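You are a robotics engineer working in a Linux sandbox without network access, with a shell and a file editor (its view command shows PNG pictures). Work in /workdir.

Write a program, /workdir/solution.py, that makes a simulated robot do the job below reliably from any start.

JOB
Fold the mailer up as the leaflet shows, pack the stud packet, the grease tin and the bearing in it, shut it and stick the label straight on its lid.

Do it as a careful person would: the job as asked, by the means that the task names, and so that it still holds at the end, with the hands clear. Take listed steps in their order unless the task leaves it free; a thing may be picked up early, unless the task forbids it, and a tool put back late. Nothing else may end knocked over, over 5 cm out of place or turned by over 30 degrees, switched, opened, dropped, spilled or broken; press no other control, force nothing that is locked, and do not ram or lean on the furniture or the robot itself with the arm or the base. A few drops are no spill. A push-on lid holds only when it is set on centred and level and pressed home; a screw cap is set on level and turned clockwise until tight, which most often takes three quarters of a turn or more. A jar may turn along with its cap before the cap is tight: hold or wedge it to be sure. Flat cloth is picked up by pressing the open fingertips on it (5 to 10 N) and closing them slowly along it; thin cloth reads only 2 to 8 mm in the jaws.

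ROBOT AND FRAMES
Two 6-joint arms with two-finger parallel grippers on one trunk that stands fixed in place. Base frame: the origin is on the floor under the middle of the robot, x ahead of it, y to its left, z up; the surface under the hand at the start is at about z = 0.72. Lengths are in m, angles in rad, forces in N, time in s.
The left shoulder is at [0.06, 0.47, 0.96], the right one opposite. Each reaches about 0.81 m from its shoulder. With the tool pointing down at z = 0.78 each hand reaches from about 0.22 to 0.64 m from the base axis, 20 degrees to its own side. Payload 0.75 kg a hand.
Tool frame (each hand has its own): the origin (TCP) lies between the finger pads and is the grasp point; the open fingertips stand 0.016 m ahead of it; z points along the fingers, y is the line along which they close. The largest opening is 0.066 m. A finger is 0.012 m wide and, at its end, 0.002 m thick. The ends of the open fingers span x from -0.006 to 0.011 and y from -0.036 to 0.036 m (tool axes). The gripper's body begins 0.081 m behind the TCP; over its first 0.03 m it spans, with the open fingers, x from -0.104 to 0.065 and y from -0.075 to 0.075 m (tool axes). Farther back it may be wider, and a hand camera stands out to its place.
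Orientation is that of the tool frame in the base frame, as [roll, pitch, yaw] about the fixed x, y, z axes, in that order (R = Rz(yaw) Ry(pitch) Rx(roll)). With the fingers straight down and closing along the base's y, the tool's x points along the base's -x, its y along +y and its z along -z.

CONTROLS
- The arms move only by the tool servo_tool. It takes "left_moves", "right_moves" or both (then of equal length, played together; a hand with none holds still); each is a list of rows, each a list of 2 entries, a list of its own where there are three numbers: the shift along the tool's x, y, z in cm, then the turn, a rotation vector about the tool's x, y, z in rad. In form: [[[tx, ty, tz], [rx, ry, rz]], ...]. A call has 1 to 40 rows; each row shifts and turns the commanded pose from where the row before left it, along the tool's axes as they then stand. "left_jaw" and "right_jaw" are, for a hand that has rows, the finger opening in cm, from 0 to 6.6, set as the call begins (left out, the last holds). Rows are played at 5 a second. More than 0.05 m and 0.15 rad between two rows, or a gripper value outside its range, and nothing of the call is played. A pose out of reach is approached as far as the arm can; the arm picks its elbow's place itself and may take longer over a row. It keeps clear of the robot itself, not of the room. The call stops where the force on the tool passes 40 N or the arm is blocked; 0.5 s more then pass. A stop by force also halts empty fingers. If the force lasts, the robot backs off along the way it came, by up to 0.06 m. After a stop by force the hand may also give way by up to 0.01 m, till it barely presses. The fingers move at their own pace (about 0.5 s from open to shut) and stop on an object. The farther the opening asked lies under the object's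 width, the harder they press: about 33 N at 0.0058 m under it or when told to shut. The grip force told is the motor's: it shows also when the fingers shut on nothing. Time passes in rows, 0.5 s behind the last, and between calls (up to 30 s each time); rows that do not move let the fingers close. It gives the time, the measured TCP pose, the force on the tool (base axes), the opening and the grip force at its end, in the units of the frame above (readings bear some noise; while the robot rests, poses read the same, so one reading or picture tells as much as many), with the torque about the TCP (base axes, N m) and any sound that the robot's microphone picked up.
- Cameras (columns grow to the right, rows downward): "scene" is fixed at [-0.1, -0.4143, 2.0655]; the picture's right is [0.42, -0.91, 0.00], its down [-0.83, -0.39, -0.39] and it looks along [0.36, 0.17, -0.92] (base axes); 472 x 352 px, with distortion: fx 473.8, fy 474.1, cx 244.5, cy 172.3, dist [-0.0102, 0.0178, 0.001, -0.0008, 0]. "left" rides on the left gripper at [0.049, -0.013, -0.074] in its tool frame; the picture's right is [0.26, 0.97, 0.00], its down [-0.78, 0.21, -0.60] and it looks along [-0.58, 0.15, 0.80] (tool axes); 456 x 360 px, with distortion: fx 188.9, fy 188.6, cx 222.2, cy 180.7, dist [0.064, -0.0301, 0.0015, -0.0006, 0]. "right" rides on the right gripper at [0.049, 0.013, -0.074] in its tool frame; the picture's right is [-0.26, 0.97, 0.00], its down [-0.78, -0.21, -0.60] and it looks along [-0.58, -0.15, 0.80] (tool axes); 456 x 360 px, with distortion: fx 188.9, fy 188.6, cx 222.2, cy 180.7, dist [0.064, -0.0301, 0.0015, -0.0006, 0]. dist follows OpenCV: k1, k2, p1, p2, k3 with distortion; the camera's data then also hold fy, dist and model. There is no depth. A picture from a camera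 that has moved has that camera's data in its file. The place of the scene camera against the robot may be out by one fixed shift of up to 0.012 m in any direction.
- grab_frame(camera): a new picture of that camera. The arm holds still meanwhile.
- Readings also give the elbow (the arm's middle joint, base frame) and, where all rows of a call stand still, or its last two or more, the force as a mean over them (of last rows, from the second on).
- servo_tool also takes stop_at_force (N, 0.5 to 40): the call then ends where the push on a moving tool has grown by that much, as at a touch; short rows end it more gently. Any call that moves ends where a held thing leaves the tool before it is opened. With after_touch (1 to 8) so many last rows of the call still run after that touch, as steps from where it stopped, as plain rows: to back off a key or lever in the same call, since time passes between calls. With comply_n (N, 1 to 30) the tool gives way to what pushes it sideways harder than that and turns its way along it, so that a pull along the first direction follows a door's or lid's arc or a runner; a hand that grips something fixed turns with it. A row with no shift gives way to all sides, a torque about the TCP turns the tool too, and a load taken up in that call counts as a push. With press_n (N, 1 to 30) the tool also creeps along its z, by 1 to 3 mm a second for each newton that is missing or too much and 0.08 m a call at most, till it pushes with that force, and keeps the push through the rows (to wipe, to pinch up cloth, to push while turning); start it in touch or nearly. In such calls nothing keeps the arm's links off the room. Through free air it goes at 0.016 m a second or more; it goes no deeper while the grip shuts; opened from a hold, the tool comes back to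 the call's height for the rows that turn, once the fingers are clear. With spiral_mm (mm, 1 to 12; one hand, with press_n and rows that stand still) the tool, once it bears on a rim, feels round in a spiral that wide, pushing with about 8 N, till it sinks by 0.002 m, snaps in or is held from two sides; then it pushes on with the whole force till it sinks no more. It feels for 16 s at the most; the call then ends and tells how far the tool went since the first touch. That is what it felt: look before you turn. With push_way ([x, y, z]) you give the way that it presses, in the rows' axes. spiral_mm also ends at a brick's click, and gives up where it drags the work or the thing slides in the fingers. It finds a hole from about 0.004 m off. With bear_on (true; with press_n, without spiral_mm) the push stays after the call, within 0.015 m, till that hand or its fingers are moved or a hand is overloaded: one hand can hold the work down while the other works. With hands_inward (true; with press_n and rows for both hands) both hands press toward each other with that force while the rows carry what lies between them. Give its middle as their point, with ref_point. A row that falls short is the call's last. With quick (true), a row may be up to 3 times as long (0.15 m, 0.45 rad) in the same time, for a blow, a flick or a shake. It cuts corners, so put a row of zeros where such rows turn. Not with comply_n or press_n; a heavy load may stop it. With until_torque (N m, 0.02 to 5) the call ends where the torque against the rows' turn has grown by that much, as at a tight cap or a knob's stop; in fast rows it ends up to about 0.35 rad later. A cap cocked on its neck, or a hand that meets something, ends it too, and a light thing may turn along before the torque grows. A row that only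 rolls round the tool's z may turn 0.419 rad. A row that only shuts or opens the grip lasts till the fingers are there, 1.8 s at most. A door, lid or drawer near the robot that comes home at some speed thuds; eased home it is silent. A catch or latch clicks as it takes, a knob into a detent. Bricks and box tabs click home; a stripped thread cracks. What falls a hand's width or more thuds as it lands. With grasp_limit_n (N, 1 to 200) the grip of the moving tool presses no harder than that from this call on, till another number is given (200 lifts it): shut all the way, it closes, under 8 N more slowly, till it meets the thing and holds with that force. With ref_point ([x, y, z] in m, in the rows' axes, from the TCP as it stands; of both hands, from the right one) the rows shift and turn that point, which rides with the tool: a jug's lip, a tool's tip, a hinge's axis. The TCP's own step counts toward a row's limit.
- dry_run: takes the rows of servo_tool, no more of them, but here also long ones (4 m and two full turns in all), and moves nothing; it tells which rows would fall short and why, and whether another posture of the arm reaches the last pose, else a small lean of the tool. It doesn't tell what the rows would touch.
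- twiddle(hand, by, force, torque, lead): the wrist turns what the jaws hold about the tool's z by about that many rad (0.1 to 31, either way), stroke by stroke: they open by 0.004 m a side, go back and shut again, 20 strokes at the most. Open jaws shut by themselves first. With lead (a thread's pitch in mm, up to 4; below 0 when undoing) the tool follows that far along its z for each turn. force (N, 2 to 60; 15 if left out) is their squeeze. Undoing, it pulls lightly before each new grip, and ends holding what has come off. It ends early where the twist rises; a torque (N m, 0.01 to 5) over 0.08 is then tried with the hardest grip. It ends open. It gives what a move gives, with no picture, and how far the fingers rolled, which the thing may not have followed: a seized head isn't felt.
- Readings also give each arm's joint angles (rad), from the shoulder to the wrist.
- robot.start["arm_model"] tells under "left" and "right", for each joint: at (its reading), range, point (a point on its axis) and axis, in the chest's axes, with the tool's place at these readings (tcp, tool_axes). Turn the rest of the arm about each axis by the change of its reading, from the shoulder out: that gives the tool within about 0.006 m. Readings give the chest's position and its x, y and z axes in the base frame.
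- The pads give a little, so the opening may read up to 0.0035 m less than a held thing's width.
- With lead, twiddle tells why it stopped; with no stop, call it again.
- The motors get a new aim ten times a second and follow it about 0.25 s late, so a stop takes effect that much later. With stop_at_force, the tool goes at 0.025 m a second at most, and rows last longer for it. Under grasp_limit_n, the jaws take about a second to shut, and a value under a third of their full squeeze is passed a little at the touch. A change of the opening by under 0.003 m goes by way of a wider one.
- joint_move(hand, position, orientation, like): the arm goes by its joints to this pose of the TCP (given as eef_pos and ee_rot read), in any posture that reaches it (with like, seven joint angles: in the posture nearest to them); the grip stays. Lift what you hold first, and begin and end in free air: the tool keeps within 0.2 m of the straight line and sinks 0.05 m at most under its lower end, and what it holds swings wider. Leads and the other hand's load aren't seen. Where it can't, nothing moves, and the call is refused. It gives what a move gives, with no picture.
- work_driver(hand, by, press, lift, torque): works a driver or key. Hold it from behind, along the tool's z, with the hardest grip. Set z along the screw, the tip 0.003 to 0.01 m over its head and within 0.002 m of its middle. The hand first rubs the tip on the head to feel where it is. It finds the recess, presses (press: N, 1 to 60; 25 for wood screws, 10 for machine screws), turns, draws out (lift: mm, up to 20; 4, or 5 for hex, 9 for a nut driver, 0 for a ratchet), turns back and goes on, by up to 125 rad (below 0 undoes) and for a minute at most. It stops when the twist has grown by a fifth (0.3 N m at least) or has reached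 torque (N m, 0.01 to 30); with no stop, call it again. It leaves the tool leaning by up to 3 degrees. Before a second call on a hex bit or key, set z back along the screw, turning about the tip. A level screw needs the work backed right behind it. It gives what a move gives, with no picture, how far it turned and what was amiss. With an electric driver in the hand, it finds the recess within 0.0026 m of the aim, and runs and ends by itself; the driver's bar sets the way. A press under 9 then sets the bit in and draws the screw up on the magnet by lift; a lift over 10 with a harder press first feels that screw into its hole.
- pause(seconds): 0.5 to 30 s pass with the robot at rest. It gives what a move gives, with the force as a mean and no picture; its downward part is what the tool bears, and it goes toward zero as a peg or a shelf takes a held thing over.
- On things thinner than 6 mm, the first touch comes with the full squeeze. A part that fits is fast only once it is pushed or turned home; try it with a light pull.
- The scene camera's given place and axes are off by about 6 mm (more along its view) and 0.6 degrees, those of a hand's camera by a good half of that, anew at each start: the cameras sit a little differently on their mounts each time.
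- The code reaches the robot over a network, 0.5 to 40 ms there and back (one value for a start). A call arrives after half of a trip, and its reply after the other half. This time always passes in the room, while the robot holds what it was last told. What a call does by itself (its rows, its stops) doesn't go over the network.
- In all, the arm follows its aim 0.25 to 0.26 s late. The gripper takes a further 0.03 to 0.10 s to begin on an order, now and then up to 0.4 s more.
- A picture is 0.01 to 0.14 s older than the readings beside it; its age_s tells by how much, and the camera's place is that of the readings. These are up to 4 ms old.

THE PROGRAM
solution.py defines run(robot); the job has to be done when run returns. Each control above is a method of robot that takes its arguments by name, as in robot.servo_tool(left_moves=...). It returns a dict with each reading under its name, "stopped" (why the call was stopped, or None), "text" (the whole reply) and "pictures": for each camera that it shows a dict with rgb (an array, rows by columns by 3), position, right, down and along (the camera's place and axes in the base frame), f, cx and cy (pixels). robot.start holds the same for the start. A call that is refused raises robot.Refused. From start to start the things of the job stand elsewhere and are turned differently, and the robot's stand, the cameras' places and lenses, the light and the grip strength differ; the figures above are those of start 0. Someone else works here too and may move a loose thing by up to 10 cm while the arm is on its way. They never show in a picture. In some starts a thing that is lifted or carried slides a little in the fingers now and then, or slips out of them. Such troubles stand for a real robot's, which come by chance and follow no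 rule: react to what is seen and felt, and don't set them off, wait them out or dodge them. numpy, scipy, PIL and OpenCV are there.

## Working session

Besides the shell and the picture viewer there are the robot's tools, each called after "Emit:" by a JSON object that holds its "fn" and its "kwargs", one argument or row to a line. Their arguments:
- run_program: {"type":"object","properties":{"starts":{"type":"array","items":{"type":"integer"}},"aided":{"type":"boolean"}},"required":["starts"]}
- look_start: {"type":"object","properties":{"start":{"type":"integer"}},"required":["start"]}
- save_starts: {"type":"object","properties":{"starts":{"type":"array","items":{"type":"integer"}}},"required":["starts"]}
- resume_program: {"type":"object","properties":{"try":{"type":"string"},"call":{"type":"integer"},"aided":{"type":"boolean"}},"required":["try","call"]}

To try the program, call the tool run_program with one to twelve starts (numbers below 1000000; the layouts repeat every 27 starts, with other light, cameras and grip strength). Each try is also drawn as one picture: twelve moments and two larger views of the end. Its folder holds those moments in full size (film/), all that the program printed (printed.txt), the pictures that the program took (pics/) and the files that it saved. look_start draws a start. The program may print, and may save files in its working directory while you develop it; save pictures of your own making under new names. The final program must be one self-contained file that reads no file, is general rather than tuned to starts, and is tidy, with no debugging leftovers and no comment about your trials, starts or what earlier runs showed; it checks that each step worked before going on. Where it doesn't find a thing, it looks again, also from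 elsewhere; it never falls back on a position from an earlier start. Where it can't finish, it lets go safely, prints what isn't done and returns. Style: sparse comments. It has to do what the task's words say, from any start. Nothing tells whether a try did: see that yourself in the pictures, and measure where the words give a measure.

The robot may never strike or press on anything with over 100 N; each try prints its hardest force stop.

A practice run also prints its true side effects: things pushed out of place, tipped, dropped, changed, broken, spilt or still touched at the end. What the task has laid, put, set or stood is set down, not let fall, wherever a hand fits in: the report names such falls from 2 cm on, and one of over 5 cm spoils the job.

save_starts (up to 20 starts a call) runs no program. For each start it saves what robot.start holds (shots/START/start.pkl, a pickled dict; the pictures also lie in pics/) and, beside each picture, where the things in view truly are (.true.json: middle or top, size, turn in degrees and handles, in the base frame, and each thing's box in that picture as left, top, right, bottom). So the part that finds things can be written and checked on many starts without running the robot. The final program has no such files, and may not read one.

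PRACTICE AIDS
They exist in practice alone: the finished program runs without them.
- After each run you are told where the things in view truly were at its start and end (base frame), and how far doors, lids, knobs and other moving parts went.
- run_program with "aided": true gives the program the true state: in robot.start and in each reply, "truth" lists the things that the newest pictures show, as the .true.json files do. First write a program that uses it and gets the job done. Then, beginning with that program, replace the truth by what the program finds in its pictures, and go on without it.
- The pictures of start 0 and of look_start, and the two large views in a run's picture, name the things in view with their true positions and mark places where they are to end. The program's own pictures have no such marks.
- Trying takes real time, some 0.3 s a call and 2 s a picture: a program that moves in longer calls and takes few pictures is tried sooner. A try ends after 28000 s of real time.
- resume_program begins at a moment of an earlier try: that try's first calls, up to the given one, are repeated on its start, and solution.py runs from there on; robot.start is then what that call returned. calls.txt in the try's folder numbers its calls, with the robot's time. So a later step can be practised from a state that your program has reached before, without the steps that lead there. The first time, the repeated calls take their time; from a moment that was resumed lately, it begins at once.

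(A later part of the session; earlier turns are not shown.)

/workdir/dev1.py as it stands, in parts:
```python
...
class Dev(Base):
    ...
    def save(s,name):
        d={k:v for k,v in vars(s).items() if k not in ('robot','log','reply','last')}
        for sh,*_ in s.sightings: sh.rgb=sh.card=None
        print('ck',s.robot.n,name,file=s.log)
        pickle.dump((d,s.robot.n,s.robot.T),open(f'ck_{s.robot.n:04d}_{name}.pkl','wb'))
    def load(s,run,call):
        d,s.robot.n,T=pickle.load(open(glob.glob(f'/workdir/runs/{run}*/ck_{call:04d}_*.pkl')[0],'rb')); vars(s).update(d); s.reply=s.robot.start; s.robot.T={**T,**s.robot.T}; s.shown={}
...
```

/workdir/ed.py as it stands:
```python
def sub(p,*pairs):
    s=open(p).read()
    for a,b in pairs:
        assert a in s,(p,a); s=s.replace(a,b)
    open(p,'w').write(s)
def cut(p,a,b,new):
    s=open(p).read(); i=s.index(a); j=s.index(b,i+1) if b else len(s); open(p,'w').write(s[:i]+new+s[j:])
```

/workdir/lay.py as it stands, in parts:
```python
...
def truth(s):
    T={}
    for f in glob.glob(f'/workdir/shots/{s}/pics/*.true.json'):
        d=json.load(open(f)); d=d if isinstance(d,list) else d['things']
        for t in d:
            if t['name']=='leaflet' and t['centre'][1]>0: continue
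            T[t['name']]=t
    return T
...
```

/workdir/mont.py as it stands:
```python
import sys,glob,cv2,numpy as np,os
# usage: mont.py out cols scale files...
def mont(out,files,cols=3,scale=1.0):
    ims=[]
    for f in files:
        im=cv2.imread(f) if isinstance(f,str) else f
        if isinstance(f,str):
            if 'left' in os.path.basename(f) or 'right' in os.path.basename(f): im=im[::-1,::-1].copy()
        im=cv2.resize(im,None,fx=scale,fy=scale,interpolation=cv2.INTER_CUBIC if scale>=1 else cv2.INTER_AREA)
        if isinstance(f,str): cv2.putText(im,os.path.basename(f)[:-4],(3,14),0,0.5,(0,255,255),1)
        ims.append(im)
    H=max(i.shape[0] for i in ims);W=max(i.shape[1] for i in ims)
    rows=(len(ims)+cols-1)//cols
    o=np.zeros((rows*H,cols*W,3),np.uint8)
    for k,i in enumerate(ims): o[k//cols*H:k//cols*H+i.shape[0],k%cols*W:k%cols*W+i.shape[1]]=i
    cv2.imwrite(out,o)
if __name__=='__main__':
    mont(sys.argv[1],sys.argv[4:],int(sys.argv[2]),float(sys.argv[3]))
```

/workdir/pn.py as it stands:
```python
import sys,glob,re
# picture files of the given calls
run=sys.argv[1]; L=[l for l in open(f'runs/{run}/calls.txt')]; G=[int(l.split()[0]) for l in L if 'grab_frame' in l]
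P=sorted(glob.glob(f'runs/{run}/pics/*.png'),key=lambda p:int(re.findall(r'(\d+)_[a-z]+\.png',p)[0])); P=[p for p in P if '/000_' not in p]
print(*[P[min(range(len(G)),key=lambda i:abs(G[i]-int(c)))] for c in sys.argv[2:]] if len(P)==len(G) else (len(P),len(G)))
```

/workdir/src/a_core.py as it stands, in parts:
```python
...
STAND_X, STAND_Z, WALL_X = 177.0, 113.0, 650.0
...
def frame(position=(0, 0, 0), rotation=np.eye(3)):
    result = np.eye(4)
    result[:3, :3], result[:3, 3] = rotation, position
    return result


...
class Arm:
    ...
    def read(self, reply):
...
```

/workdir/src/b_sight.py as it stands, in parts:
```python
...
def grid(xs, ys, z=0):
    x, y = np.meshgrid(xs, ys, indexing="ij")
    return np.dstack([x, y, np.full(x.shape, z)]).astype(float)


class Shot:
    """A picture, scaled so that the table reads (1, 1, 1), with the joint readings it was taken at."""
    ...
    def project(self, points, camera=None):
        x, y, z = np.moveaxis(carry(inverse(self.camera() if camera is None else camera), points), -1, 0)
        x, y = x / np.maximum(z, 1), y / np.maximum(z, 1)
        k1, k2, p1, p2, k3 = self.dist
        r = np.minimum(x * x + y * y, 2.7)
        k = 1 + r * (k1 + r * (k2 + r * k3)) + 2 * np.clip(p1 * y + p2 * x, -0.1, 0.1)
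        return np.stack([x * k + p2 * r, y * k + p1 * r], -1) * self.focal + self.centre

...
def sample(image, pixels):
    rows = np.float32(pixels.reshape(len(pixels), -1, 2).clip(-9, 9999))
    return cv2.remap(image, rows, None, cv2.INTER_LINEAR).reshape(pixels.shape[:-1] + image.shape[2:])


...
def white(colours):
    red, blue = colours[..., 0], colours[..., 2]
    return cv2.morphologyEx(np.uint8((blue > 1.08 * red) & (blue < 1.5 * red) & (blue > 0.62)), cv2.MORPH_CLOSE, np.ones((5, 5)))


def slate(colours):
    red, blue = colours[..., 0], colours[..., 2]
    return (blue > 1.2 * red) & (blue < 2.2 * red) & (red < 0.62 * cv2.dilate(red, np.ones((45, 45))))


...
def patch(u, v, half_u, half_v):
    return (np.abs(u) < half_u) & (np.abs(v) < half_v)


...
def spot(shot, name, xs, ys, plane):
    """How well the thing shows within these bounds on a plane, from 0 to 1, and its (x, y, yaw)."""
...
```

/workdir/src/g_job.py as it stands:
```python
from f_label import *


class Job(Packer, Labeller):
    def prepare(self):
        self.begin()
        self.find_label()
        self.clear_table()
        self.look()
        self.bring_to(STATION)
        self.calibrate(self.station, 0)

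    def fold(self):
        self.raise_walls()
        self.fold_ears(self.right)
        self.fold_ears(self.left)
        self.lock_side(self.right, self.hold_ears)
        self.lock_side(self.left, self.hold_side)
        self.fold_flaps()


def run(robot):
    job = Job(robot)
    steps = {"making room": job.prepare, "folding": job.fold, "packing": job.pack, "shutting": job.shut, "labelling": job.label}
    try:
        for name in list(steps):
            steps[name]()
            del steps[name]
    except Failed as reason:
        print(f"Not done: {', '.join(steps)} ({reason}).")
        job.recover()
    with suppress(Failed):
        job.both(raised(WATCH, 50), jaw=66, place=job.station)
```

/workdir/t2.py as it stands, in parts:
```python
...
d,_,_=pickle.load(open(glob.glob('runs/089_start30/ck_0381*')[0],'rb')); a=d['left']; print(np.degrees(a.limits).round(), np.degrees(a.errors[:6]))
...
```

```bash
cd /workdir && cp solution.py old/solution_095.py; cat src/f_label.py; ls runs/095_start61; sed -n '600,706p' runs/095_start61/calls.txt | cut -c1-150 | grep -v grab_frame | head -70
```

```text
from e_pack import *

LABEL_VIEWS = [(270, -400, 260), (270, -500, 260), (350, -330, 230), (350, -560, 230), (230, -450, 220)]
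LABEL_U, LABEL_V, LID_Z = 20, -1, 62
LABEL_JAW = 18
FEEDER = np.vstack([grid(range(-60, 61, 2), range(-14, 10, 2), z).reshape(-1, 3) for z in (0, -4, -8)])


def label_pinch(v, lean, tilt):
    """A pinch from the right on the label's front or back corner, with the hand tilted toward its middle."""
    square = full((16, v, 1, -lean, 0, -90 * np.sign(v)))
    return swung(square, square[:3], pose_frame(square)[:3, 1], tilt)


def facing(place, v):
    """The label's place, taken the way round that puts its free end at v."""
    return place + (0, 0, 180 * (v > 0))


class Labeller(Bench):
    label_hold = None

    def find_label(self):
        self.survey(["label"], LABEL_VIEWS, (-680, -200))

    def measure_label(self):
        """The height of the label on the feeder, with its place seen from close above."""
        for _ in range(4):
            before = self.things["label"]
            self.travel(self.right, placed(before, (0, -10, 150, 0, 0, 90)))
            shot, = self.shoot(self.right)
            if not self.notice_again(shot, "label"):
                self.find_label()
                continue
            self.things["label"], height, share = fit_label(shot, self.things["label"], frame(HEIGHTS["label"] * Z))
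            if share > 0.6 and np.abs(self.things["label"] - before).max() < 20:
                return HEIGHTS["label"] + height
        raise Failed("the label wasn't seen clearly")

    def label_grasp(self, height):
        """The figures of a pinch that fits between the feeder and the robot's stand."""
        label, options = self.things["label"], []
        points = np.r_[carry(flat(*label), FEEDER), STAND[np.abs(STAND[:, 1] - label[1]) < 200] - height * Z]
        for v, lean, tilt in product((-28, -30, -32, 28, 30, 32), range(30, 51, 5), range(0, 30, 5)):
            room = min(6, *(clearance(placed(facing(label, v), shifted(label_pinch(v, lean, tilt), u)), points, LABEL_JAW) for u in (0, 10)))
            if room > 0:
                options.append((room + min(room, 2) + lean / 4.5 - tilt / 15 - abs(v) / 10 - 4 * (v > 0), v, lean, tilt))
        for _, v, *angles in sorted(options, reverse=True)[:40]:
            with suppress(Failed):
                if self.admits(self.right, [placed(facing(label, v), shifted(label_pinch(v, *angles), 10, 0, height + z)) for z in range(46, -5, -5)]):
                    return v, *angles
        raise Failed("the label can't be reached")

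    def peel(self):
        """Take the label off the feeder. Tells the figures of the pinch with which it then slopes by 20 degrees."""
        right, height = self.right, self.measure_label()
        v, lean, tilt = self.label_grasp(height)
        place, pinch = facing(self.things["label"], v), raised(label_pinch(v, lean, tilt), height)
        self.go(right, [shifted(pinch, 10, -v / 6, 70), shifted(pinch, 10, 0, 16)], 12, LABEL_JAW, place=place)
        self.settle(right, 1.5)
        self.go(right, shifted(pinch, 10), 4, place=place)
        self.settle(right, 1)
        self.go(right, pinch, 3, place=place)
        self.grip(right, 0)
        self.go(right, raised(pinch, 15), 2, place=place)
        self.go(right, [shifted(pinch, 0, -v / 4, 40), shifted(label_pinch(v, 50, tilt), 0, -v / 3, height + 80)], 3.5, place=place)
        return v, 70, tilt

    def label_on(self, plane):
        """The place of the peeled label on a plane in the mailer's axes, by the left camera."""
        shot, = self.shoot(self.left)
        plane = flat(*self.mailer.place) @ plane
        score, place = spot(shot, "peeled label", (-30, 30), (-30, 30), plane)
        return fit_label(shot, place, plane)[0] if score > 0.5 else None

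    def lay_label(self):
        left, right = self.arms
        self.label_hold = self.label_hold or self.peel()
        laying = shifted(label_pinch(*self.label_hold), LABEL_U - 1, LABEL_V, LID_Z - 1)
        self.go(right, shifted(laying, 170, 0, 110), 15, 0)
        self.work({right: [raised(laying, 60), raised(laying, 24)], left: (60, 0, 130, -6, 0, 180)}, 12)
        self.settle(right, 1)
        error = self.label_on(frame((LABEL_U, LABEL_V, LID_Z + 15), turn(-V * np.radians(24))))
        if error is None:
            self.label_hold = None
            raise Failed("the label isn't in the fingers")
        laying = swung(shifted(laying, 2 - error[0], -error[1]), (LABEL_U, LABEL_V, 0), Z, -error[2])
        self.go(right, raised(laying, 20), 4)
        pin = full((8 - LABEL_U, LABEL_V, LID_Z, -25, 0, 180))
        self.go(right, raised(laying, 8), 2)
        self.go(left, raised(pin, 30), jaw=48)
        self.go(left, [pin, pushing(pin, 0, 0, -9)], 4)
        self.go(right, raised(laying, 11), jaw=8)
        self.go(right, shifted(laying, 25, 0, 11), 2)
        self.go(right, [shifted(laying, 50, 0, 40), shifted(laying, 150, 0, 90)])
        self.go(left, raised(pin, 15), 5)

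    def press_label(self):
        for u in (-17, 0, 17):
            dab = full((-LABEL_U - u, LABEL_V, LID_Z, -12, 0, 180))
            for opening in (0, 32, 62):
                self.go(self.left, raised(dab, 14), jaw=opening)
                self.go(self.left, [dab] + [pushing(dab, 0, 0, -8)] * 5 + [dab, raised(dab, 14)], 5)

    def label_error(self):
        self.travel(self.left, placed(self.mailer.place, mirrored((10, 0, 140, -12, 0, 180))))
        return self.label_on(frame((LABEL_U, LABEL_V, LID_Z)))

    def label(self):
        self.achieve("the label isn't on the lid", self.lay_label, lambda: self.label_error() is not None)
        self.press_label()
        error = self.label_error()
        if error is None or np.any(np.abs(error) > (10, 10, 5)):
            raise Failed("the label isn't straight on the lid")
calls.txt
film
film.png
pics
printed.txt
solution.py
600 1068.8 s servo_tool
602 1070.5 s servo_tool
603 1074.3 s servo_tool
604 1075.2 s servo_tool
607 1079.4 s servo_tool
608 1084.2 s servo_tool
609 1086.3 s servo_tool
610 1088.0 s servo_tool
611 1093.4 s servo_tool
612 1094.3 s servo_tool
615 1098.0 s servo_tool
616 1098.9 s servo_tool
619 1104.4 s servo_tool
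620 1105.1 s servo_tool
621 1105.9 s servo_tool
622 1106.7 s servo_tool
623 1108.0 s servo_tool
624 1111.3 s servo_tool
625 1114.3 s servo_tool
626 1115.2 s servo_tool
627 1116.4 s servo_tool
628 1117.2 s servo_tool
629 1117.9 s servo_tool
630 1119.0 s servo_tool
631 1120.2 s servo_tool
632 1121.3 s servo_tool
633 1123.3 s servo_tool
634 1124.5 s servo_tool
635 1125.6 s servo_tool
636 1126.3 s servo_tool
637 1141.8 s pause
638 1144.0 s servo_tool
639 1145.9 s servo_tool
640 1152.4 s servo_tool
641 1153.3 s servo_tool
644 1157.0 s servo_tool
645 1157.9 s servo_tool
648 1162.4 s servo_tool
649 1164.2 s servo_tool
650 1165.7 s servo_tool
651 1167.0 s servo_tool
652 1175.5 s pause
653 1179.7 s servo_tool
654 1185.1 s servo_tool
655 1186.0 s servo_tool
658 1189.8 s servo_tool
659 1190.7 s servo_tool
662 1198.3 s servo_tool
663 1199.0 s servo_tool
664 1200.3 s servo_tool
665 1201.8 s servo_tool
666 1203.1 s servo_tool
667 1203.9 s joint_move
668 1205.4 s servo_tool
669 1206.6 s servo_tool
670 1207.4 s joint_move
671 1210.0 s servo_tool
672 1210.9 s servo_tool
674 1213.1 s servo_tool
675 1213.8 s servo_tool
676 1214.8 s servo_tool
677 1216.3 s servo_tool
678 1217.8 s servo_tool
679 1218.6 s joint_move
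680 1219.7 s servo_tool
681 1220.4 s servo_tool
682 1221.2 s joint_move
683 1223.1 s servo_tool
684 1224.0 s servo_tool
686 1225.4 s servo_tool
```

View /workdir/runs/095_start61/film.png

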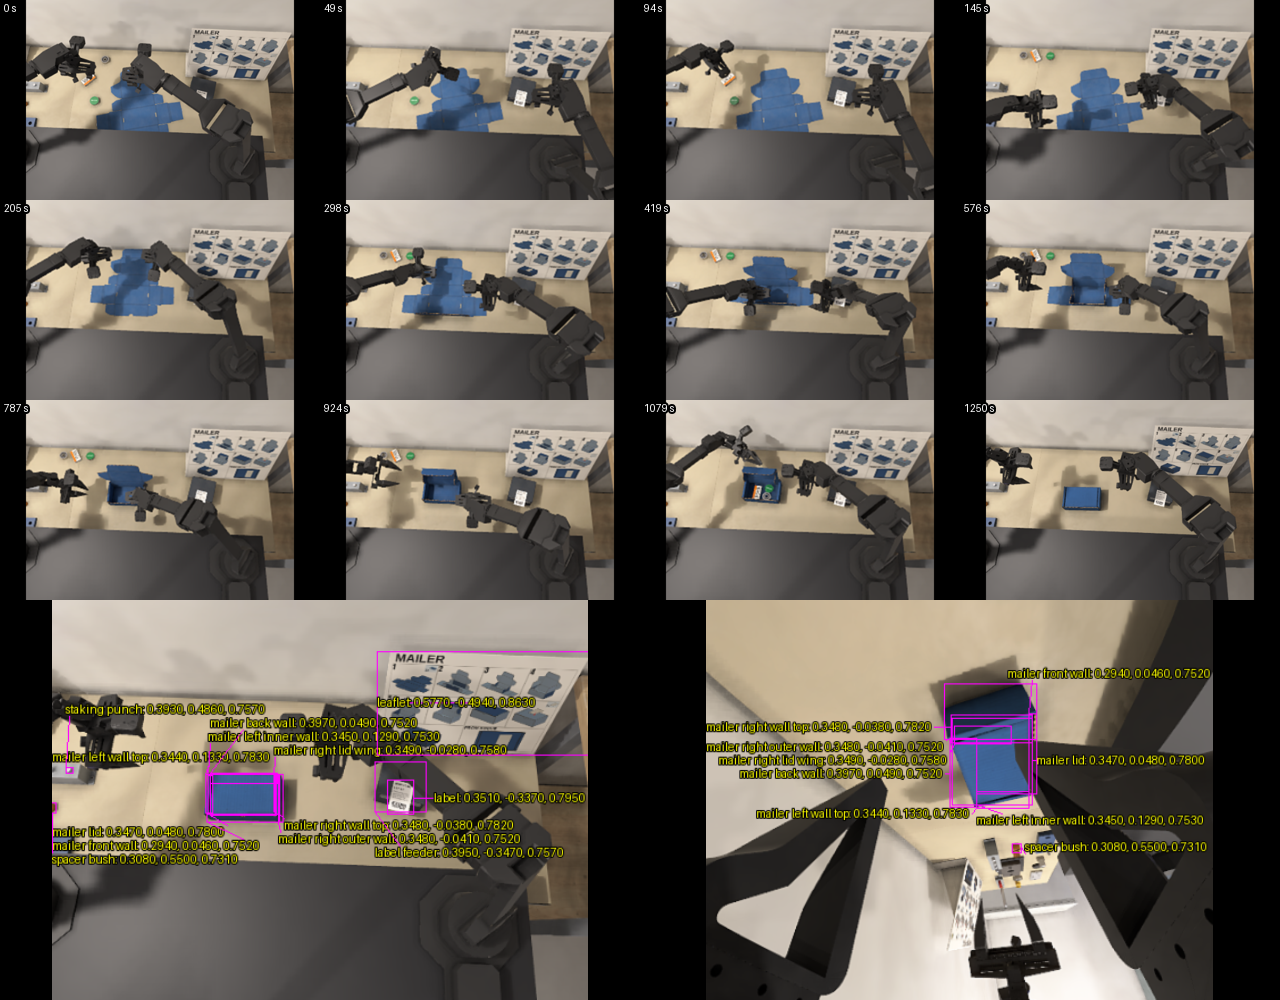

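```bash
cd /workdir && sed -n '1,30p' runs/095_start61/calls.txt | tr '\n' ';'; echo; sed -n '686,706p' runs/095_start61/calls.txt | tr '\n' ';'; echo; ls runs/095_start61/pics | grep png | head -14; sed -n 1,215p src/c_bench.py
```

```text
1 0.8 s joint_move;2 1.6 s joint_move;3 3.7 s servo_tool;4 7.3 s servo_tool;5 8.2 s servo_tool;6 8.2 s grab_frame;7 8.2 s grab_frame;8 11.4 s servo_tool;9 12.3 s servo_tool;10 12.4 s grab_frame;11 12.4 s grab_frame;12 15.3 s servo_tool;13 16.3 s servo_tool;14 16.3 s grab_frame;15 16.3 s grab_frame;16 20.5 s servo_tool;17 21.5 s servo_tool;18 21.5 s grab_frame;19 21.5 s grab_frame;20 23.1 s servo_tool;21 24.0 s servo_tool;22 24.0 s grab_frame;23 24.1 s grab_frame;24 28.4 s servo_tool;25 29.4 s servo_tool;26 29.4 s grab_frame;27 29.4 s grab_frame;28 32.8 s servo_tool;29 33.7 s servo_tool;30 33.7 s grab_frame;
686 1225.4 s servo_tool;687 1226.1 s servo_tool;688 1226.8 s servo_tool;689 1228.4 s servo_tool;690 1229.9 s servo_tool;691 1230.7 s joint_move;692 1231.4 s servo_tool;693 1232.1 s servo_tool;694 1232.9 s joint_move;695 1234.6 s servo_tool;696 1235.5 s servo_tool;697 1235.6 s grab_frame;698 1236.4 s servo_tool;699 1237.1 s servo_tool;700 1238.6 s servo_tool;701 1240.2 s servo_tool;702 1240.9 s joint_move;703 1241.6 s servo_tool;704 1242.4 s servo_tool;705 1243.1 s joint_move;706 1249.9 s servo_tool;
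000_left.png
000_right.png
000_scene.png
007_left.png
008_right.png
012_left.png
013_right.png
016_left.png
017_right.png
021_left.png
022_right.png
025_left.png
026_right.png
030_left.png
from b_sight import *

VIEWS = [(220, 20, 140, -50, 20, 70), (70, -50, 190, -30, -20, 80), (120, -20, 60, -40, -30, 110), (130, -50, 120, -40, 0, 220),
         (145, 5, 80, -48, -26, 210), (210, 0, 80, 0, 30, 210), (140, 120, 130, 0, 10, 260), (180, 100, 170, 20, 20, 190)]
WATCH, FROM_FRONT, FROM_LOW = (190, 0, 150, -20, 0, 180), (120, -70, 170, -14, 12, 140), (180, 0, 100, -68, 0, 180)
STATION, NEAR_STATION, LID_STATION = np.array([(380.0, 10, -90), (320, 44, -90), (386, 58, -90)])
HEIGHTS = {"label": 75}
STAND = np.vstack([grid([x], np.arange(-700, 701, 10), z)[0] for x, z in [(STAND_X - 15 * k, STAND_Z) for k in range(6)] + [(STAND_X, z) for z in (53, 73, 93)]])


class Bench(Hands):
    """The hands with their cameras, and what is known of the things on the table."""

    def __init__(self, robot):
        super().__init__(robot)
        self.mailer = Mailer((330, -100, -90))
        self.station = STATION
        self.places, self.sightings, self.things = [], [], {}

    def shoot(self, *arms):
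        self.move({arm: [arm.aim] * 2 for arm in arms})
        return [Shot(self.robot.grab_frame(camera=arm.name)["pictures"][arm.name], arm) for arm in arms]

    def work(self, paths, pace=30, jaws=None, place=None, **options):
        """Follow paths in the mailer's axes. They are written for the right hand; the left takes their mirror image."""
        place = self.mailer.place if place is None else place
        self.move({arm: [placed(place, p if arm is self.right else mirrored(p)) for p in poses(path)] for arm, path in paths.items()}, pace, jaws, **options)

    def go(self, arm, path, pace=30, jaw=None, **options):
        self.work({arm: path}, pace, None if jaw is None else {arm: jaw}, **options)

    def both(self, path, pace=30, jaw=None, **options):
        self.work(dict.fromkeys(self.arms, path), pace, None if jaw is None else dict.fromkeys(self.arms, jaw), **options)

    def grip(self, arm, opening, limit=200):
        self.move({}, jaws={arm: opening}, grasp_limit_n=limit)

    def wait(self, seconds):
        self.call("pause", seconds=seconds)

    def adjust(self, sightings):
        """Fit the arms' errors and the blank's places to the sightings."""
        count = len(SPREAD)

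        def unpack(state):
            return dict(zip(self.arms, state[:2 * count].reshape(2, -1) * SPREAD)), state[2 * count:].reshape(-1, 3)

        def misfit(state):
            errors, places = unpack(state)
            misses = []
            for shot, series, camera, weight in sightings:
                a = inverse(flat(*places[series]) @ camera) @ shot.camera(errors[shot.arm])
                misses.append(weight @ np.r_[a[:3, 3], turn_of(a[:3, :3])])
            return np.r_[np.ravel(misses), state[:2 * count]]

        state = np.r_[self.left.errors / SPREAD, self.right.errors / SPREAD, np.ravel(self.places)]
        for scale in (30, 3):
            state = least_squares(misfit, state, loss="soft_l1", f_scale=scale, x_scale="jac", max_nfev=15).x
        errors, places = unpack(state)
        self.places, self.mailer.place = list(places), places[-1]
        for arm in self.arms:
            arm.errors = errors[arm]
        return misfit(state)

    def align(self, shift):
        for arm in self.arms:
            arm.errors[6] += shift
        self.mailer.place = self.mailer.place + (shift, 0, 0)

    def calibrate(self, place, lift):
        """Picture the flat blank from many sides to learn where the hands truly are."""
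        known = [arm.errors for arm in self.arms]
        for higher in (0, 25, 50):
            shots = []
            for view in VIEWS:
                self.both(raised(view, lift + higher), place=place)
                shots += self.shoot(*self.arms)
            self.mailer.locate(shots)
            series, rough = len(self.places), []
            self.places.append(self.mailer.place)
            for shot in shots:
                alone = Mailer(self.mailer.place)
                alone.hunt([shot], 54, 12, 6)
                rough.append((shot, alone.sighting(shot, (16, 10, 6, 3))))
            self.adjust(self.sightings + [(shot, series, *seen) for shot, seen in rough if seen])
            fine = [(shot, series, *seen) for shot in shots if (seen := self.mailer.sighting(shot, (5, 3, 3)))]
            if all(sum(shot.arm is arm for shot, *_ in fine) >= 5 for arm in self.arms):
                self.sightings += fine
                self.adjust(self.sightings)
                self.align(STAND_X - stand_edge(shots))
                return
            self.left.errors, self.right.errors = known
        raise Failed("the flat mailer wasn't seen well enough")

    def begin(self):
        for arm in self.arms:
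            self.anchor(arm, shifted(arm.aim, 0, 0, max(10, 240 - arm.aim[2])))
        self.both((220, 0, 260, 0, 0, 90), jaw=66, place=(320, -90, -90))
        self.calibrate((320, -90, -90), 60)

    def look(self, *hinges, among=({},), arms=None, views=()):
        """Find the mailer again, with the angles of its hinges; those named may be far from what was expected."""
        arms, mailer = arms or self.arms, self.mailer
        for span, lift in ((16, 0), (120, 0), (120, 70)):
            x, y, yaw = mailer.place
            place, shots = (np.clip(x, 280, 400), np.clip(y, -200, 200), yaw if abs(yaw + 90) < 15 else -90), []
            try:
                for view in (*views, WATCH):
                    self.work(dict.fromkeys(arms, [raised(WATCH, lift), raised(view, lift)]), jaws=dict.fromkeys(arms, 66), place=place)
                    shots += self.shoot(*arms)
            except Failed:
                if len(arms) == 1:
                    raise
                self.recover()
                continue
            mailer.hunt(shots, span, span / 4)
            mailer.gauge(shots, among)
            for hinge in hinges:
                mailer.gauge(shots, [{hinge: angle} for angle in range(-5, 126, 5)])
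            if mailer.fit(shots, [name for name, angle in mailer.folds.items() if (angle or name in hinges) and name not in mailer.fixed]) > 0.6:
                return shots
        raise Failed("the mailer wasn't found")

    def notice(self, shot, name, xs, ys):
        """Note where a thing shows. A grazing view counts only if it shows the thing clearly elsewhere."""
        height = HEIGHTS.get(name, 17)
        score, place = spot(shot, name, xs, ys, frame(height * Z))
        ray = shot.camera()[:3, 3] - (*place[:2], height)
        slant = np.hypot(*ray[:2]) / ray[2]
        if score > 0.7 and (slant < 1.5 or np.linalg.norm((place - self.things.get(name, 0))[:2]) > 3 + 5 * slant):
            self.things[name] = place
        return score > 0.7

    def notice_again(self, shot, name):
        return self.notice(shot, name, *(self.things[name][:2, None] + (-120, 120)))

    def survey(self, names, views, ys):
        """Look down from one place after another until all these things have been seen."""
        for x, y, z in views:
            arm = self.left if y > 0 else self.right
            self.travel(arm, (x, y, z, 0, 0, 0))
            shot, = self.shoot(arm)
            names = [name for name in names if not self.notice(shot, name, (STAND_X, WALL_X), np.clip((y - 250, y + 250), *ys))]
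            if not names:
                return
        raise Failed(f"the {names[0]} wasn't found")

    def route(self, arm, pose):
        """A path to the pose that passes over all that stands on the table."""
        top = max(np.vstack(self.mailer.bodies())[:, 2].max() + 20, 110)
        return [arm.drawn_in(backed(p, max(top - p[2], 0) / max(-pose_frame(p)[2, 2], 0.8))) for p in (arm.aim, pose)] + [full(pose)]

    def retire(self, arm):
        self.move({arm: self.route(arm, (330, -300 * arm.side, 200, 0, 0, 0))})

    def travel(self, arm, pose, jaw=66):
        other = self.other(arm)
        if other.side * other.aim[1] > -180 and arm.side * (pose[1] - other.aim[1]) > -300:
            self.retire(other)
        self.move({arm: self.route(arm, pose)}, jaws={arm: jaw})

    def recover(self):
        """Let go and draw both hands back into free air."""
        for arm in self.arms:
            with suppress(Failed):
                self.grip(arm, arm.opening + 14)
        for arm in self.arms:
            for way in (backed, raised):
                with suppress(Failed):
                    self.move({arm: arm.drawn_in(way(pushing(arm.aim, 0, 0, 0), np.clip(240 - arm.aim[2], 0, 50)))}, 12)
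            with suppress(Failed):
                self.anchor(arm, arm.drawn_in(raised(arm.aim, 10)))

    def achieve(self, what, step, done, tries=3):
        """Repeat a step until done() sees that it has worked."""
        for _ in range(tries):
            try:
                step()
            except Failed:
                self.recover()
            if done():
                return
        raise Failed(what)
```

```bash
cd /workdir && sed -n '31,48p' runs/095_start61/calls.txt | tr '\n' ';'; echo; python3 - <<'P'
import glob,json,re
P=sorted(glob.glob('runs/095_start61/pics/*.png'),key=lambda p:int(re.findall(r'(\d+)_[a-z]+\.png',p)[0]))
for p in P[17:25]+P[-4:]:
    m=json.load(open(p[:-4]+'.json')); print(p,[round(v,3) for v in m['position']])
P
python3 mont.py v/a.png 3 1 $(python3 pn.py 095_start61 38 41 673); grep -n "^def spot" -B2 -A40 src/b_sight.py
```

```text
31 33.8 s grab_frame;32 36.8 s servo_tool;33 37.7 s servo_tool;34 37.7 s grab_frame;35 37.7 s grab_frame;36 49.0 s servo_tool;37 49.9 s servo_tool;38 50.0 s grab_frame;39 55.1 s servo_tool;40 56.0 s servo_tool;41 56.0 s grab_frame;42 59.9 s servo_tool;43 60.8 s servo_tool;44 60.8 s grab_frame;45 65.7 s servo_tool;46 66.6 s servo_tool;47 66.7 s grab_frame;48 69.2 s servo_tool;
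runs/095_start61/pics/039_left.png [0.383, 0.104, 1.042]
runs/095_start61/pics/040_right.png [0.382, -0.285, 1.044]
runs/095_start61/pics/044_right.png [0.221, -0.393, 1.077]
runs/095_start61/pics/048_left.png [0.223, 0.052, 1.018]
runs/095_start61/pics/052_left.png [0.386, 0.054, 1.02]
runs/095_start61/pics/056_left.png [0.533, 0.202, 0.907]
runs/095_start61/pics/059_left.png [0.535, 0.201, 0.841]
runs/095_start61/pics/063_left.png [0.535, 0.201, 0.817]
runs/095_start61/pics/716_right.png [0.322, -0.216, 0.94]
runs/095_start61/pics/729_left.png [0.326, 0.119, 0.941]
runs/095_start61/pics/741_left.png [0.327, 0.119, 0.94]
runs/095_start61/pics/753_left.png [0.327, 0.121, 0.941]
286-
287-
288:def spot(shot, name, xs, ys, plane):
289-    """How well the thing shows within these bounds on a plane, from 0 to 1, and its (x, y, yaw)."""
290-    step, rim = 1.5, 64
291-    points = grid(*[np.arange(low - rim * step, high + rim * step, step) for low, high in (xs, ys)])
292-    colours = sample(shot.rgb, shot.project(carry(plane, points)))
293-    around = grid(*[step * np.arange(-rim, rim + 1)] * 2)
294-    features = {feature: np.float32(feature(colours)) for feature, *_ in LOOKS[name](0, 0)}
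295-    best = -1, None
296-    for yaw in YAWS.get(name, [0]):
297-        scores = 1
298-        for feature, shows, hides in LOOKS[name](around[..., :2] @ heading(yaw), around[..., :2] @ heading(yaw + 90)):
299-            shows, hides = (shows & ~hides, hides) if shows.sum() > hides.sum() and not (hides & ~shows).any() else (shows, hides & ~shows)
300-            match = cv2.filter2D(features[feature], -1, np.float32(shows / shows.sum() - hides / hides.sum()))
301-            scores = scores * match[rim:-rim, rim:-rim].clip(0) ** (1 / len(features))
302-        if scores.max() > best[0]:
303-            best = scores.max(), np.r_[points[rim:-rim, rim:-rim].reshape(-1, 3)[scores.argmax(), :2], yaw]
304-    return best
305-
306-
307-def fit_label(shot, place, plane):
308-    """The label's place and height over a plane by its outline, and the share of that outline which was seen."""
309-    camera = inverse(plane) @ shot.camera()
310-    points, ways = outline_points(np.array([(-25, -37.5, 0), (25, -37.5, 0), (25, 37.5, 0), (-25, 37.5, 0)]), 2.5)
311-
312-    def pixels(state, points):
313-        return shot.project(carry(flat(*state[:3]), points) + state[3] * Z, camera)
314-
315-    def classify(colours):
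316-        blue = colours[..., 2]
317-        return -blue - colours[..., 0] / 2, (blue > 0.6) & (blue > 1.05 * colours[..., 0]), blue > 0.25
318-
319-    state = guess = np.r_[place, 0]
320-    for width in (10, 6, 3, 2):
321-        at = pixels(state, points)
322-        normals = unit(pixels(state, points + ways) - at)[:, ::-1] * (-1, 1)
323-        found, seen = shot.edges(at, normals, width, classify)
324-        fit = least_squares(lambda s: np.r_[((pixels(s, points) - seen) * normals)[found].sum(1), (s - guess) / 20], state, loss="cauchy", f_scale=width / 6)
325-        state = fit.x
326-    return state[:3], state[3], np.sum(np.abs(fit.fun[:-4]) < 0.7) / len(points)
327-
328-
```

View /workdir/v/a.png

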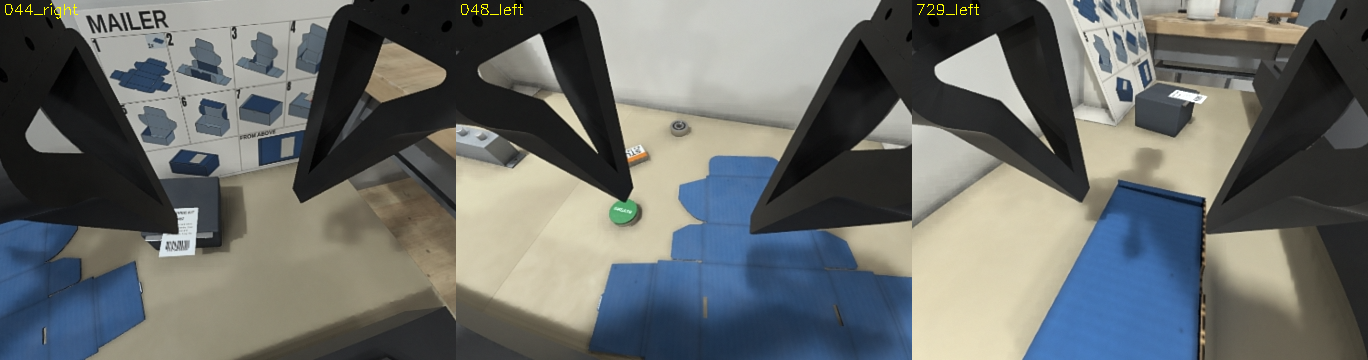

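```bash
cd /workdir && sed -n 225,287p src/b_sight.py; sed -n 1,50p src/b_sight.py | grep -n "class Shot" -A24; cat t_lab.py | head -40; grep -n "WALL_X\b.*=" src/a_core.py
```

```text
            fit = least_squares(lambda c: np.r_[softened(offsets(shot, first @ nudge(c), frames, seen), max(0.4, width / 6)), c / spread], change, x_scale=spread, max_nfev=15)
            change = fit.x
        camera = first @ nudge(change)
        good = np.sum(np.abs(offsets(shot, camera, frames, seen)) < 1)
        if good < max(60, 0.75 * (len(seen[0]) + missed)):
            return None
        doubt = np.linalg.inv(fit.jac.T @ fit.jac) + np.diag(np.repeat([0.3, 0.001], 3) ** 2)
        return inverse(flat(*self.place)) @ camera, np.linalg.cholesky(np.linalg.inv(doubt)).T


def offsets(shot, camera, frames, outline):
    panels, points, seen, normals = outline
    world = np.einsum("nij,nj->ni", frames[panels, :3, :3], points) + frames[panels, :3, 3]
    return ((shot.project(world, camera) - seen) * normals).sum(1)


def softened(misses, scale):
    return np.sign(misses) * scale * np.sqrt(np.log1p((misses / scale) ** 2))


def green(colours):
    over_red, under_blue = np.moveaxis(np.diff(colours), -1, 0)
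    return (over_red > np.minimum(0.03 + colours[..., 0] / 4, 0.12)) & (over_red > under_blue)


def orange(colours):
    red, blue = colours[..., 0], colours[..., 2]
    return red - blue > np.minimum(0.08 + 0.6 * blue, 0.2)


def white(colours):
    red, blue = colours[..., 0], colours[..., 2]
    return cv2.morphologyEx(np.uint8((blue > 1.08 * red) & (blue < 1.5 * red) & (blue > 0.62)), cv2.MORPH_CLOSE, np.ones((5, 5)))


def slate(colours):
    red, blue = colours[..., 0], colours[..., 2]
    return (blue > 1.2 * red) & (blue < 2.2 * red) & (red < 0.62 * cv2.dilate(red, np.ones((45, 45))))


def grooves(colours):
    return cv2.morphologyEx(np.log(colours.sum(-1) + 0.2), cv2.MORPH_BLACKHAT, np.ones((5, 5))) > 0.13


def patch(u, v, half_u, half_v):
    return (np.abs(u) < half_u) & (np.abs(v) < half_v)


def ring(u, v, inner, outer):
    return (np.hypot(u, v) >= inner) & (np.hypot(u, v) < outer)


# How each thing looks from above: a feature, where it shows and where it doesn't.
LOOKS = {
    "grease tin": lambda u, v: [(green, ring(u, v, 0, 22.5), ring(u, v, 23, 29))],
    "bearing": lambda u, v: [(grooves, ring(u, v, 11, 14), ring(u, v, 15.5, 19))],
    "stud packet": lambda u, v: [(orange, patch(u, v - 13.5, 35, 4.5), patch(u, v - 13.5, 42, 11)), (white, patch(u, v + 4, 32, 10), patch(u, v - 30, 32, 8))],
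    "label": lambda u, v: [(white, patch(u, v, 25, 37.5), patch(u, v + 34, 34, 12)), (slate, patch(u, v - 35, 50, 43), patch(u, v - 12, 25, 25))],
    "peeled label": lambda u, v: [(white, patch(u, v, 25, 37.5), patch(u, v, 36, 52))],
}
YAWS = {"stud packet": range(0, 360, 4), "label": range(-270, 90, 6), "peeled label": range(-30, 31, 3)}


13:class Shot:
14-    """A picture, scaled so that the table reads (1, 1, 1), with the joint readings it was taken at."""
15-
16-    def __init__(self, picture, arm=None):
17-        self.rgb = picture["rgb"].astype(np.float32)
18-        self.focal = np.array([picture["f"], picture.get("fy", picture["f"])])
19-        self.centre = np.array([picture["cx"], picture["cy"]])
20-        self.dist = np.array(picture.get("dist", np.zeros(5)), float)
21-        self.arm = arm
22-        self.given = camera_frame(picture)
23-        if arm:
24-            self.q = arm.solve(self.given @ inverse(arm.mount), arm.q, 0 * SPREAD)[0]
25-        table = self.rgb[self.cover([grid(np.linspace(200, 630, 9), np.linspace(-550, 450, 19))]) > 0]
26-        table = table[table[:, 0] > 1.04 * table[:, 2]]
27-        self.rgb /= np.median(table[table[:, 0] > 0.65 * np.percentile(table[:, 0], 95)], 0) if len(table) > 500 else (160, 150, 125)
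28-        card, other = card_or_other(self.rgb)[1:]
29-        self.card = card.astype(np.float32) - other
30-
31-    def camera(self, errors=None):
32-        if not self.arm:
33-            return self.given
34-        errors = self.arm.errors if errors is None else errors
35-        return self.arm.tool(self.q, errors) @ nudge(errors[13:]) @ self.arm.mount
36-
37-    def project(self, points, camera=None):
from fake import *
g=Fake(1); d=pickle.load(open('runs/076_start1/ck_0655_look.pkl','rb')); a=d[0]['right']; B=d[0]['mailer'].place
print([ (t['size'],t['centre'],t['tilt']) for n,t in d[2].items() if n=='leaflet'], f(a.errors[:13],2))
for sw in (30,35,40,45):
    p=shifted(label_pinch(-32,70,sw,0),19,-1,61); q=a.q
    for pp in np.linspace(a.aim,placed(B,raised(p,8)),12): q,m=a.joints_for(pp,q)
    print(sw,f(np.degrees(q)),round(m,1),round(a.overreach(pp)))
for s in range(27): print(s,f(lay.xy(lay.truth(s)['leaflet'])) if 'leaflet' in lay.truth(s) else '',end=' ')
19:STAND_X, STAND_Z, WALL_X = 177.0, 113.0, 650.0
```

```bash
cd /workdir && cat lay.py | head -20; cat > t_find.py <<'P'
import sys,glob,json,re; sys.path.insert(0,'src')
from g_job import *
import lay
from PIL import Image
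from multiprocessing import Pool
def load(p):
    m=json.load(open(p[:-4]+'.json')); m['rgb']=np.array(Image.open(p).convert('RGB')); return Shot(m)
def cases():
    out=[]
    for d in sorted(glob.glob('runs/0[89]*_start*')+glob.glob('runs/1*_start*')):
        for p in sorted(glob.glob(d+'/pics/0[45]*_right.png')):
            m=json.load(open(p[:-4]+'.json')); x,y,z=m['position']
            if y<-.3 and m['along'][0]>.4 and abs(m['along'][1])<.3: out.append((p,int(d.split('start')[1])%27))
    return out
def one(c):
    p,k=c; s=load(p); t=np.array(lay.truth(k)['label']['centre'][:2])*1000; y=s.given[1,3]
    a=spot(s,'label',(STAND_X,WALL_X),np.clip((y-250,y+250),-680,-200),frame(75*Z))
    b=spot(s,'label',t[0]+np.array((-35,35)),t[1]+np.array((-35,35)),frame(75*Z))
    c=spot(s,'label',(t[0]+70,WALL_X),(-680,-200),frame(75*Z))
    return f"{p[5:17]} L{k} y{y:.0f} best {a[0]:.2f} true {b[0]:.2f} {b[1].round()} far {c[0]:.2f} {c[1].round()}"
if __name__=='__main__':
    C=cases(); print(len(C))
    for r in Pool(4).map(one,C): print(r)
P
nproc; timeout 550 python3 t_find.py > v/find.txt; head -1 v/find.txt; grep 095_start61 v/find.txt; echo; sort -k7 -n v/find.txt | head -14; echo; awk '{for(i=1;i<=NF;i++) if($i=="far") print $(i+1),$0}' v/find.txt | sort -rn | head -14 | cut -c6-
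```

```text
import json,glob,numpy as np
def truth(s):
    T={}
    for f in glob.glob(f'/workdir/shots/{s}/pics/*.true.json'):
        d=json.load(open(f)); d=d if isinstance(d,list) else d['things']
        for t in d:
            if t['name']=='leaflet' and t['centre'][1]>0: continue
            T[t['name']]=t
    return T
def xy(t): return np.array([t['centre'][0]*1000,t['centre'][1]*1000,t['yaw']])
if __name__=='__main__':
    for s in range(27):
        T=truth(s); print(s,*[n[:2]+('(%d %d %d)'%tuple(xy(T[n])) if n in T else '?') for n in ('mailer','label','leaflet','stud packet')],*[n[:2]+('(%d %d)'%tuple(xy(T[n])[:2]) if n in T else '?') for n in ('grease tin','bearing')], 'fe(%d %d %d)'%tuple(xy(T['label feeder'])) if 'label' not in T and 'label feeder' in T else '')
2
54
095_start61/ L7 y-393 best 0.69 true 0.68 [ 336. -340. -108.] far 0.69 [ 570. -622. -204.]

54
089_start34/ L7 y-491 best 0.61 true 0.61 [ 318. -322. -102.] far 0.65 [ 562. -202. -132.]
089_start34/ L7 y-393 best 0.69 true 0.66 [ 332. -339. -102.] far 0.69 [ 559. -616. -210.]
095_start61/ L7 y-393 best 0.69 true 0.68 [ 336. -340. -108.] far 0.69 [ 570. -622. -204.]
090_start40/ L13 y-390 best 0.71 true 0.69 [ 428. -382.  -96.] far 0.71 [ 512. -318. -162.]
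085_start7/p L7 y-394 best 0.71 true 0.71 [ 336. -336. -108.] far 0.65 [ 570. -614. -210.]
087_start36/ L9 y-391 best 0.73 true 0.73 [ 376. -492.  -84.] far 0.66 [ 637. -599.  -30.]
085_start16/ L16 y-393 best 0.76 true 0.76 [ 369. -533.  -84.] far 0.65 [ 628. -336. -150.]
089_start43/ L16 y-393 best 0.76 true 0.76 [ 368. -532.  -84.] far 0.63 [ 622. -330. -150.]
090_start43/ L16 y-393 best 0.76 true 0.76 [ 368. -532.  -84.] far 0.63 [ 624. -329. -150.]
095_start70/ L16 y-394 best 0.77 true 0.77 [ 370. -527.  -84.] far 0.61 [ 646. -680.  -72.]
085_start12/ L12 y-388 best 0.78 true 0.78 [ 372. -474.  -78.] far 0.70 [ 432. -408. -180.]
090_start47/ L20 y-390 best 0.78 true 0.78 [ 387. -384. -102.] far 0.67 [ 494. -340. -162.]
095_start67/ L13 y-388 best 0.78 true 0.78 [ 426. -384.  -96.] far 0.71 [ 509. -320. -162.]

087_start48/ L21 y-387 best 0.85 true 0.85 [ 229. -456.  -54.] far 0.72 [ 572. -258. -162.]
095_start67/ L13 y-388 best 0.78 true 0.78 [ 426. -384.  -96.] far 0.71 [ 509. -320. -162.]
095_start66/ L12 y-387 best 0.79 true 0.79 [ 370. -475.  -78.] far 0.71 [ 432. -407. -180.]
095_start59/ L5 y-384 best 0.81 true 0.81 [ 348. -431.  -78.] far 0.71 [ 452. -402. -258.]
090_start40/ L13 y-390 best 0.71 true 0.69 [ 428. -382.  -96.] far 0.71 [ 512. -318. -162.]
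085_start6/p L6 y-386 best 0.84 true 0.84 [ 234. -492.  -78.] far 0.71 [ 560. -293. -168.]
087_start35/ L8 y-392 best 0.79 true 0.80 [ 353. -458.  -72.] far 0.70 [ 648. -290. -150.]
085_start12/ L12 y-388 best 0.78 true 0.78 [ 372. -474.  -78.] far 0.70 [ 432. -408. -180.]
095_start64/ L10 y-387 best 0.82 true 0.82 [ 314. -476.  -84.] far 0.69 [ 624. -302. -162.]
095_start61/ L7 y-393 best 0.69 true 0.68 [ 336. -340. -108.] far 0.69 [ 570. -622. -204.]
090_start39/ L12 y-389 best 0.79 true 0.79 [ 375. -478.  -78.] far 0.69 [ 432. -408. -180.]
089_start34/ L7 y-393 best 0.69 true 0.66 [ 332. -339. -102.] far 0.69 [ 559. -616. -210.]
095_start58/ L4 y-393 best 0.83 true 0.83 [ 323. -429. -102.] far 0.68 [ 560. -596.  -90.]
090_start38/ L11 y-389 best 0.85 true 0.84 [ 300. -468. -114.] far 0.68 [ 592. -614. -198.]
```

```bash
cd /workdir && cat > t_find2.py <<'P'
from t_find import *
C=cases(); pick=['095_start61','090_start40','087_start48','087_start36','095_start70','095_start66']
rows=[]
for n in pick:
    p,k=[c for c in C if n in c[0]][0]; s=load(p)
    pts=grid(np.arange(150,720,1.5),np.arange(-700,-150,1.5),75); col=sample(s.rgb,s.project(pts))
    w,sl=white(col),slate(col); a=np.uint8(np.clip(col*(160,150,125),0,255)); b=np.zeros_like(a); b[...,0]=w*255; b[...,2]=sl*255; b[...,1]=w*120+sl*120
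    rows.append(cv2.resize(np.vstack([a,b]),None,fx=.6,fy=.6,interpolation=cv2.INTER_AREA))
Image.fromarray(np.hstack(rows)).save('v/a.png')
P
python3 t_find2.py
```

```text
(no output)
```

View /workdir/v/a.png

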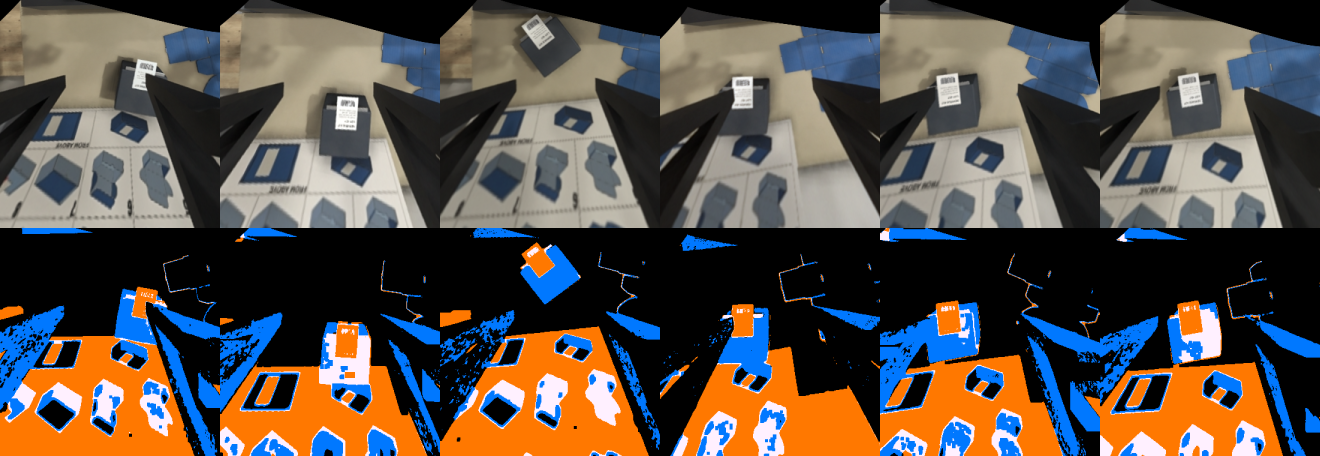

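```bash
cd /workdir && python3 - <<'P'
from ed import *
sub('src/b_sight.py',('''def slate(colours):
    red, blue = colours[..., 0], colours[..., 2]
    return (blue > 1.2 * red) & (blue < 2.2 * red) & (red < 0.62 * cv2.dilate(red, np.ones((45, 45))))
''','''def dark(colours):
    return colours[..., 0] < 0.62 * cv2.dilate(colours[..., 0], np.ones((45, 45)))


def paper(colours):
    return white(colours) & cv2.morphologyEx(np.uint8(~dark(colours)), cv2.MORPH_CLOSE, np.ones((9, 9)))


def slate(colours):
    red, blue = colours[..., 0], colours[..., 2]
    return (blue > 1.2 * red) & (blue < 2.2 * red) & dark(colours)
'''),('[(white, patch(u, v, 25, 37.5), patch(u, v + 34, 34, 12)), (slate,','[(paper, patch(u, v, 25, 37.5), patch(u, v, 35, 48)), (slate,'))
s=open('t_find.py').read()
s=s.replace("""        for p in sorted(glob.glob(d+'/pics/0[45]*_right.png')):
            m=json.load(open(p[:-4]+'.json')); x,y,z=m['position']
            if y<-.3 and m['along'][0]>.4 and abs(m['along'][1])<.3: out.append((p,int(d.split('start')[1])%27))
""","""        R=sorted(glob.glob(d+'/pics/*_right.png'))
        for p in sorted(glob.glob(d+'/pics/0[45]*_right.png'))+R[-1:]:
            m=json.load(open(p[:-4]+'.json')); x,y,z=m['position']
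            if y<-.3 and (m['along'][0]>.4 and abs(m['along'][1])<.3 or p==R[-1]): out.append((p,int(d.split('start')[1])%27))
""").replace('{p[5:17]}','{p[5:16]}{p[-14:-10]}')
open('t_find.py','w').write(s)
P
cat > t_find.sh <<'P'
timeout 570 python3 t_find.py > v/find.txt; head -1 v/find.txt; sort -k7 -n v/find.txt | head -12; echo; awk '{for(i=1;i<=NF;i++) if($i=="far") print $(i+1),$0}' v/find.txt | sort -rn | head -8 | cut -c6-
P
bash t_find.sh
```

```text
81
81
082_start25/755 L25 y-317 best 0.49 true 0.25 [ 372. -436.  -24.] far 0.49 [ 507. -335. -180.]
081_start1//804 L1 y-435 best 0.48 true 0.27 [ 260. -402. -174.] far 0.48 [ 640. -420.    0.]
080_start1//801 L1 y-434 best 0.59 true 0.30 [ 264. -402. -162.] far 0.55 [ 321. -498.   36.]
089_start34/047 L7 y-491 best 0.58 true 0.58 [ 334. -332. -102.] far 0.56 [ 514. -401.  -66.]
089_start34/044 L7 y-393 best 0.65 true 0.64 [ 332. -339. -102.] far 0.64 [ 522. -604. -180.]
095_start61/044 L7 y-393 best 0.66 true 0.66 [ 337. -340. -108.] far 0.62 [ 528. -605. -180.]
087_start36/044 L9 y-391 best 0.70 true 0.69 [ 379. -492.  -84.] far 0.59 [ 475. -407. -174.]
085_start7//044 L7 y-394 best 0.72 true 0.72 [ 337. -336. -108.] far 0.63 [ 528. -599. -180.]
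090_start43/044 L16 y-393 best 0.73 true 0.72 [ 372. -533.  -84.] far 0.45 [ 650. -326. -162.]
089_start43/044 L16 y-393 best 0.73 true 0.73 [ 372. -533.  -84.] far 0.45 [ 646. -328. -162.]
089_start43/044 L16 y-393 best 0.73 true 0.73 [ 372. -533.  -84.] far 0.45 [ 646. -328. -162.]

089_start34/044 L7 y-393 best 0.65 true 0.64 [ 332. -339. -102.] far 0.64 [ 522. -604. -180.]
085_start7//044 L7 y-394 best 0.72 true 0.72 [ 337. -336. -108.] far 0.63 [ 528. -599. -180.]
095_start61/044 L7 y-393 best 0.66 true 0.66 [ 337. -340. -108.] far 0.62 [ 528. -605. -180.]
090_start38/044 L11 y-389 best 0.84 true 0.84 [ 302. -468. -114.] far 0.61 [ 554. -602. -168.]
090_start37/044 L10 y-387 best 0.82 true 0.83 [ 315. -474.  -84.] far 0.61 [ 538. -626. -144.]
087_start27/044 L0 y-388 best 0.84 true 0.84 [ 336. -426. -114.] far 0.60 [ 563. -612. -138.]
087_start36/044 L9 y-391 best 0.70 true 0.69 [ 379. -492.  -84.] far 0.59 [ 475. -407. -174.]
085_start9//044 L9 y-392 best 0.77 true 0.76 [ 382. -502.  -90.] far 0.59 [ 474. -412. -174.]
```

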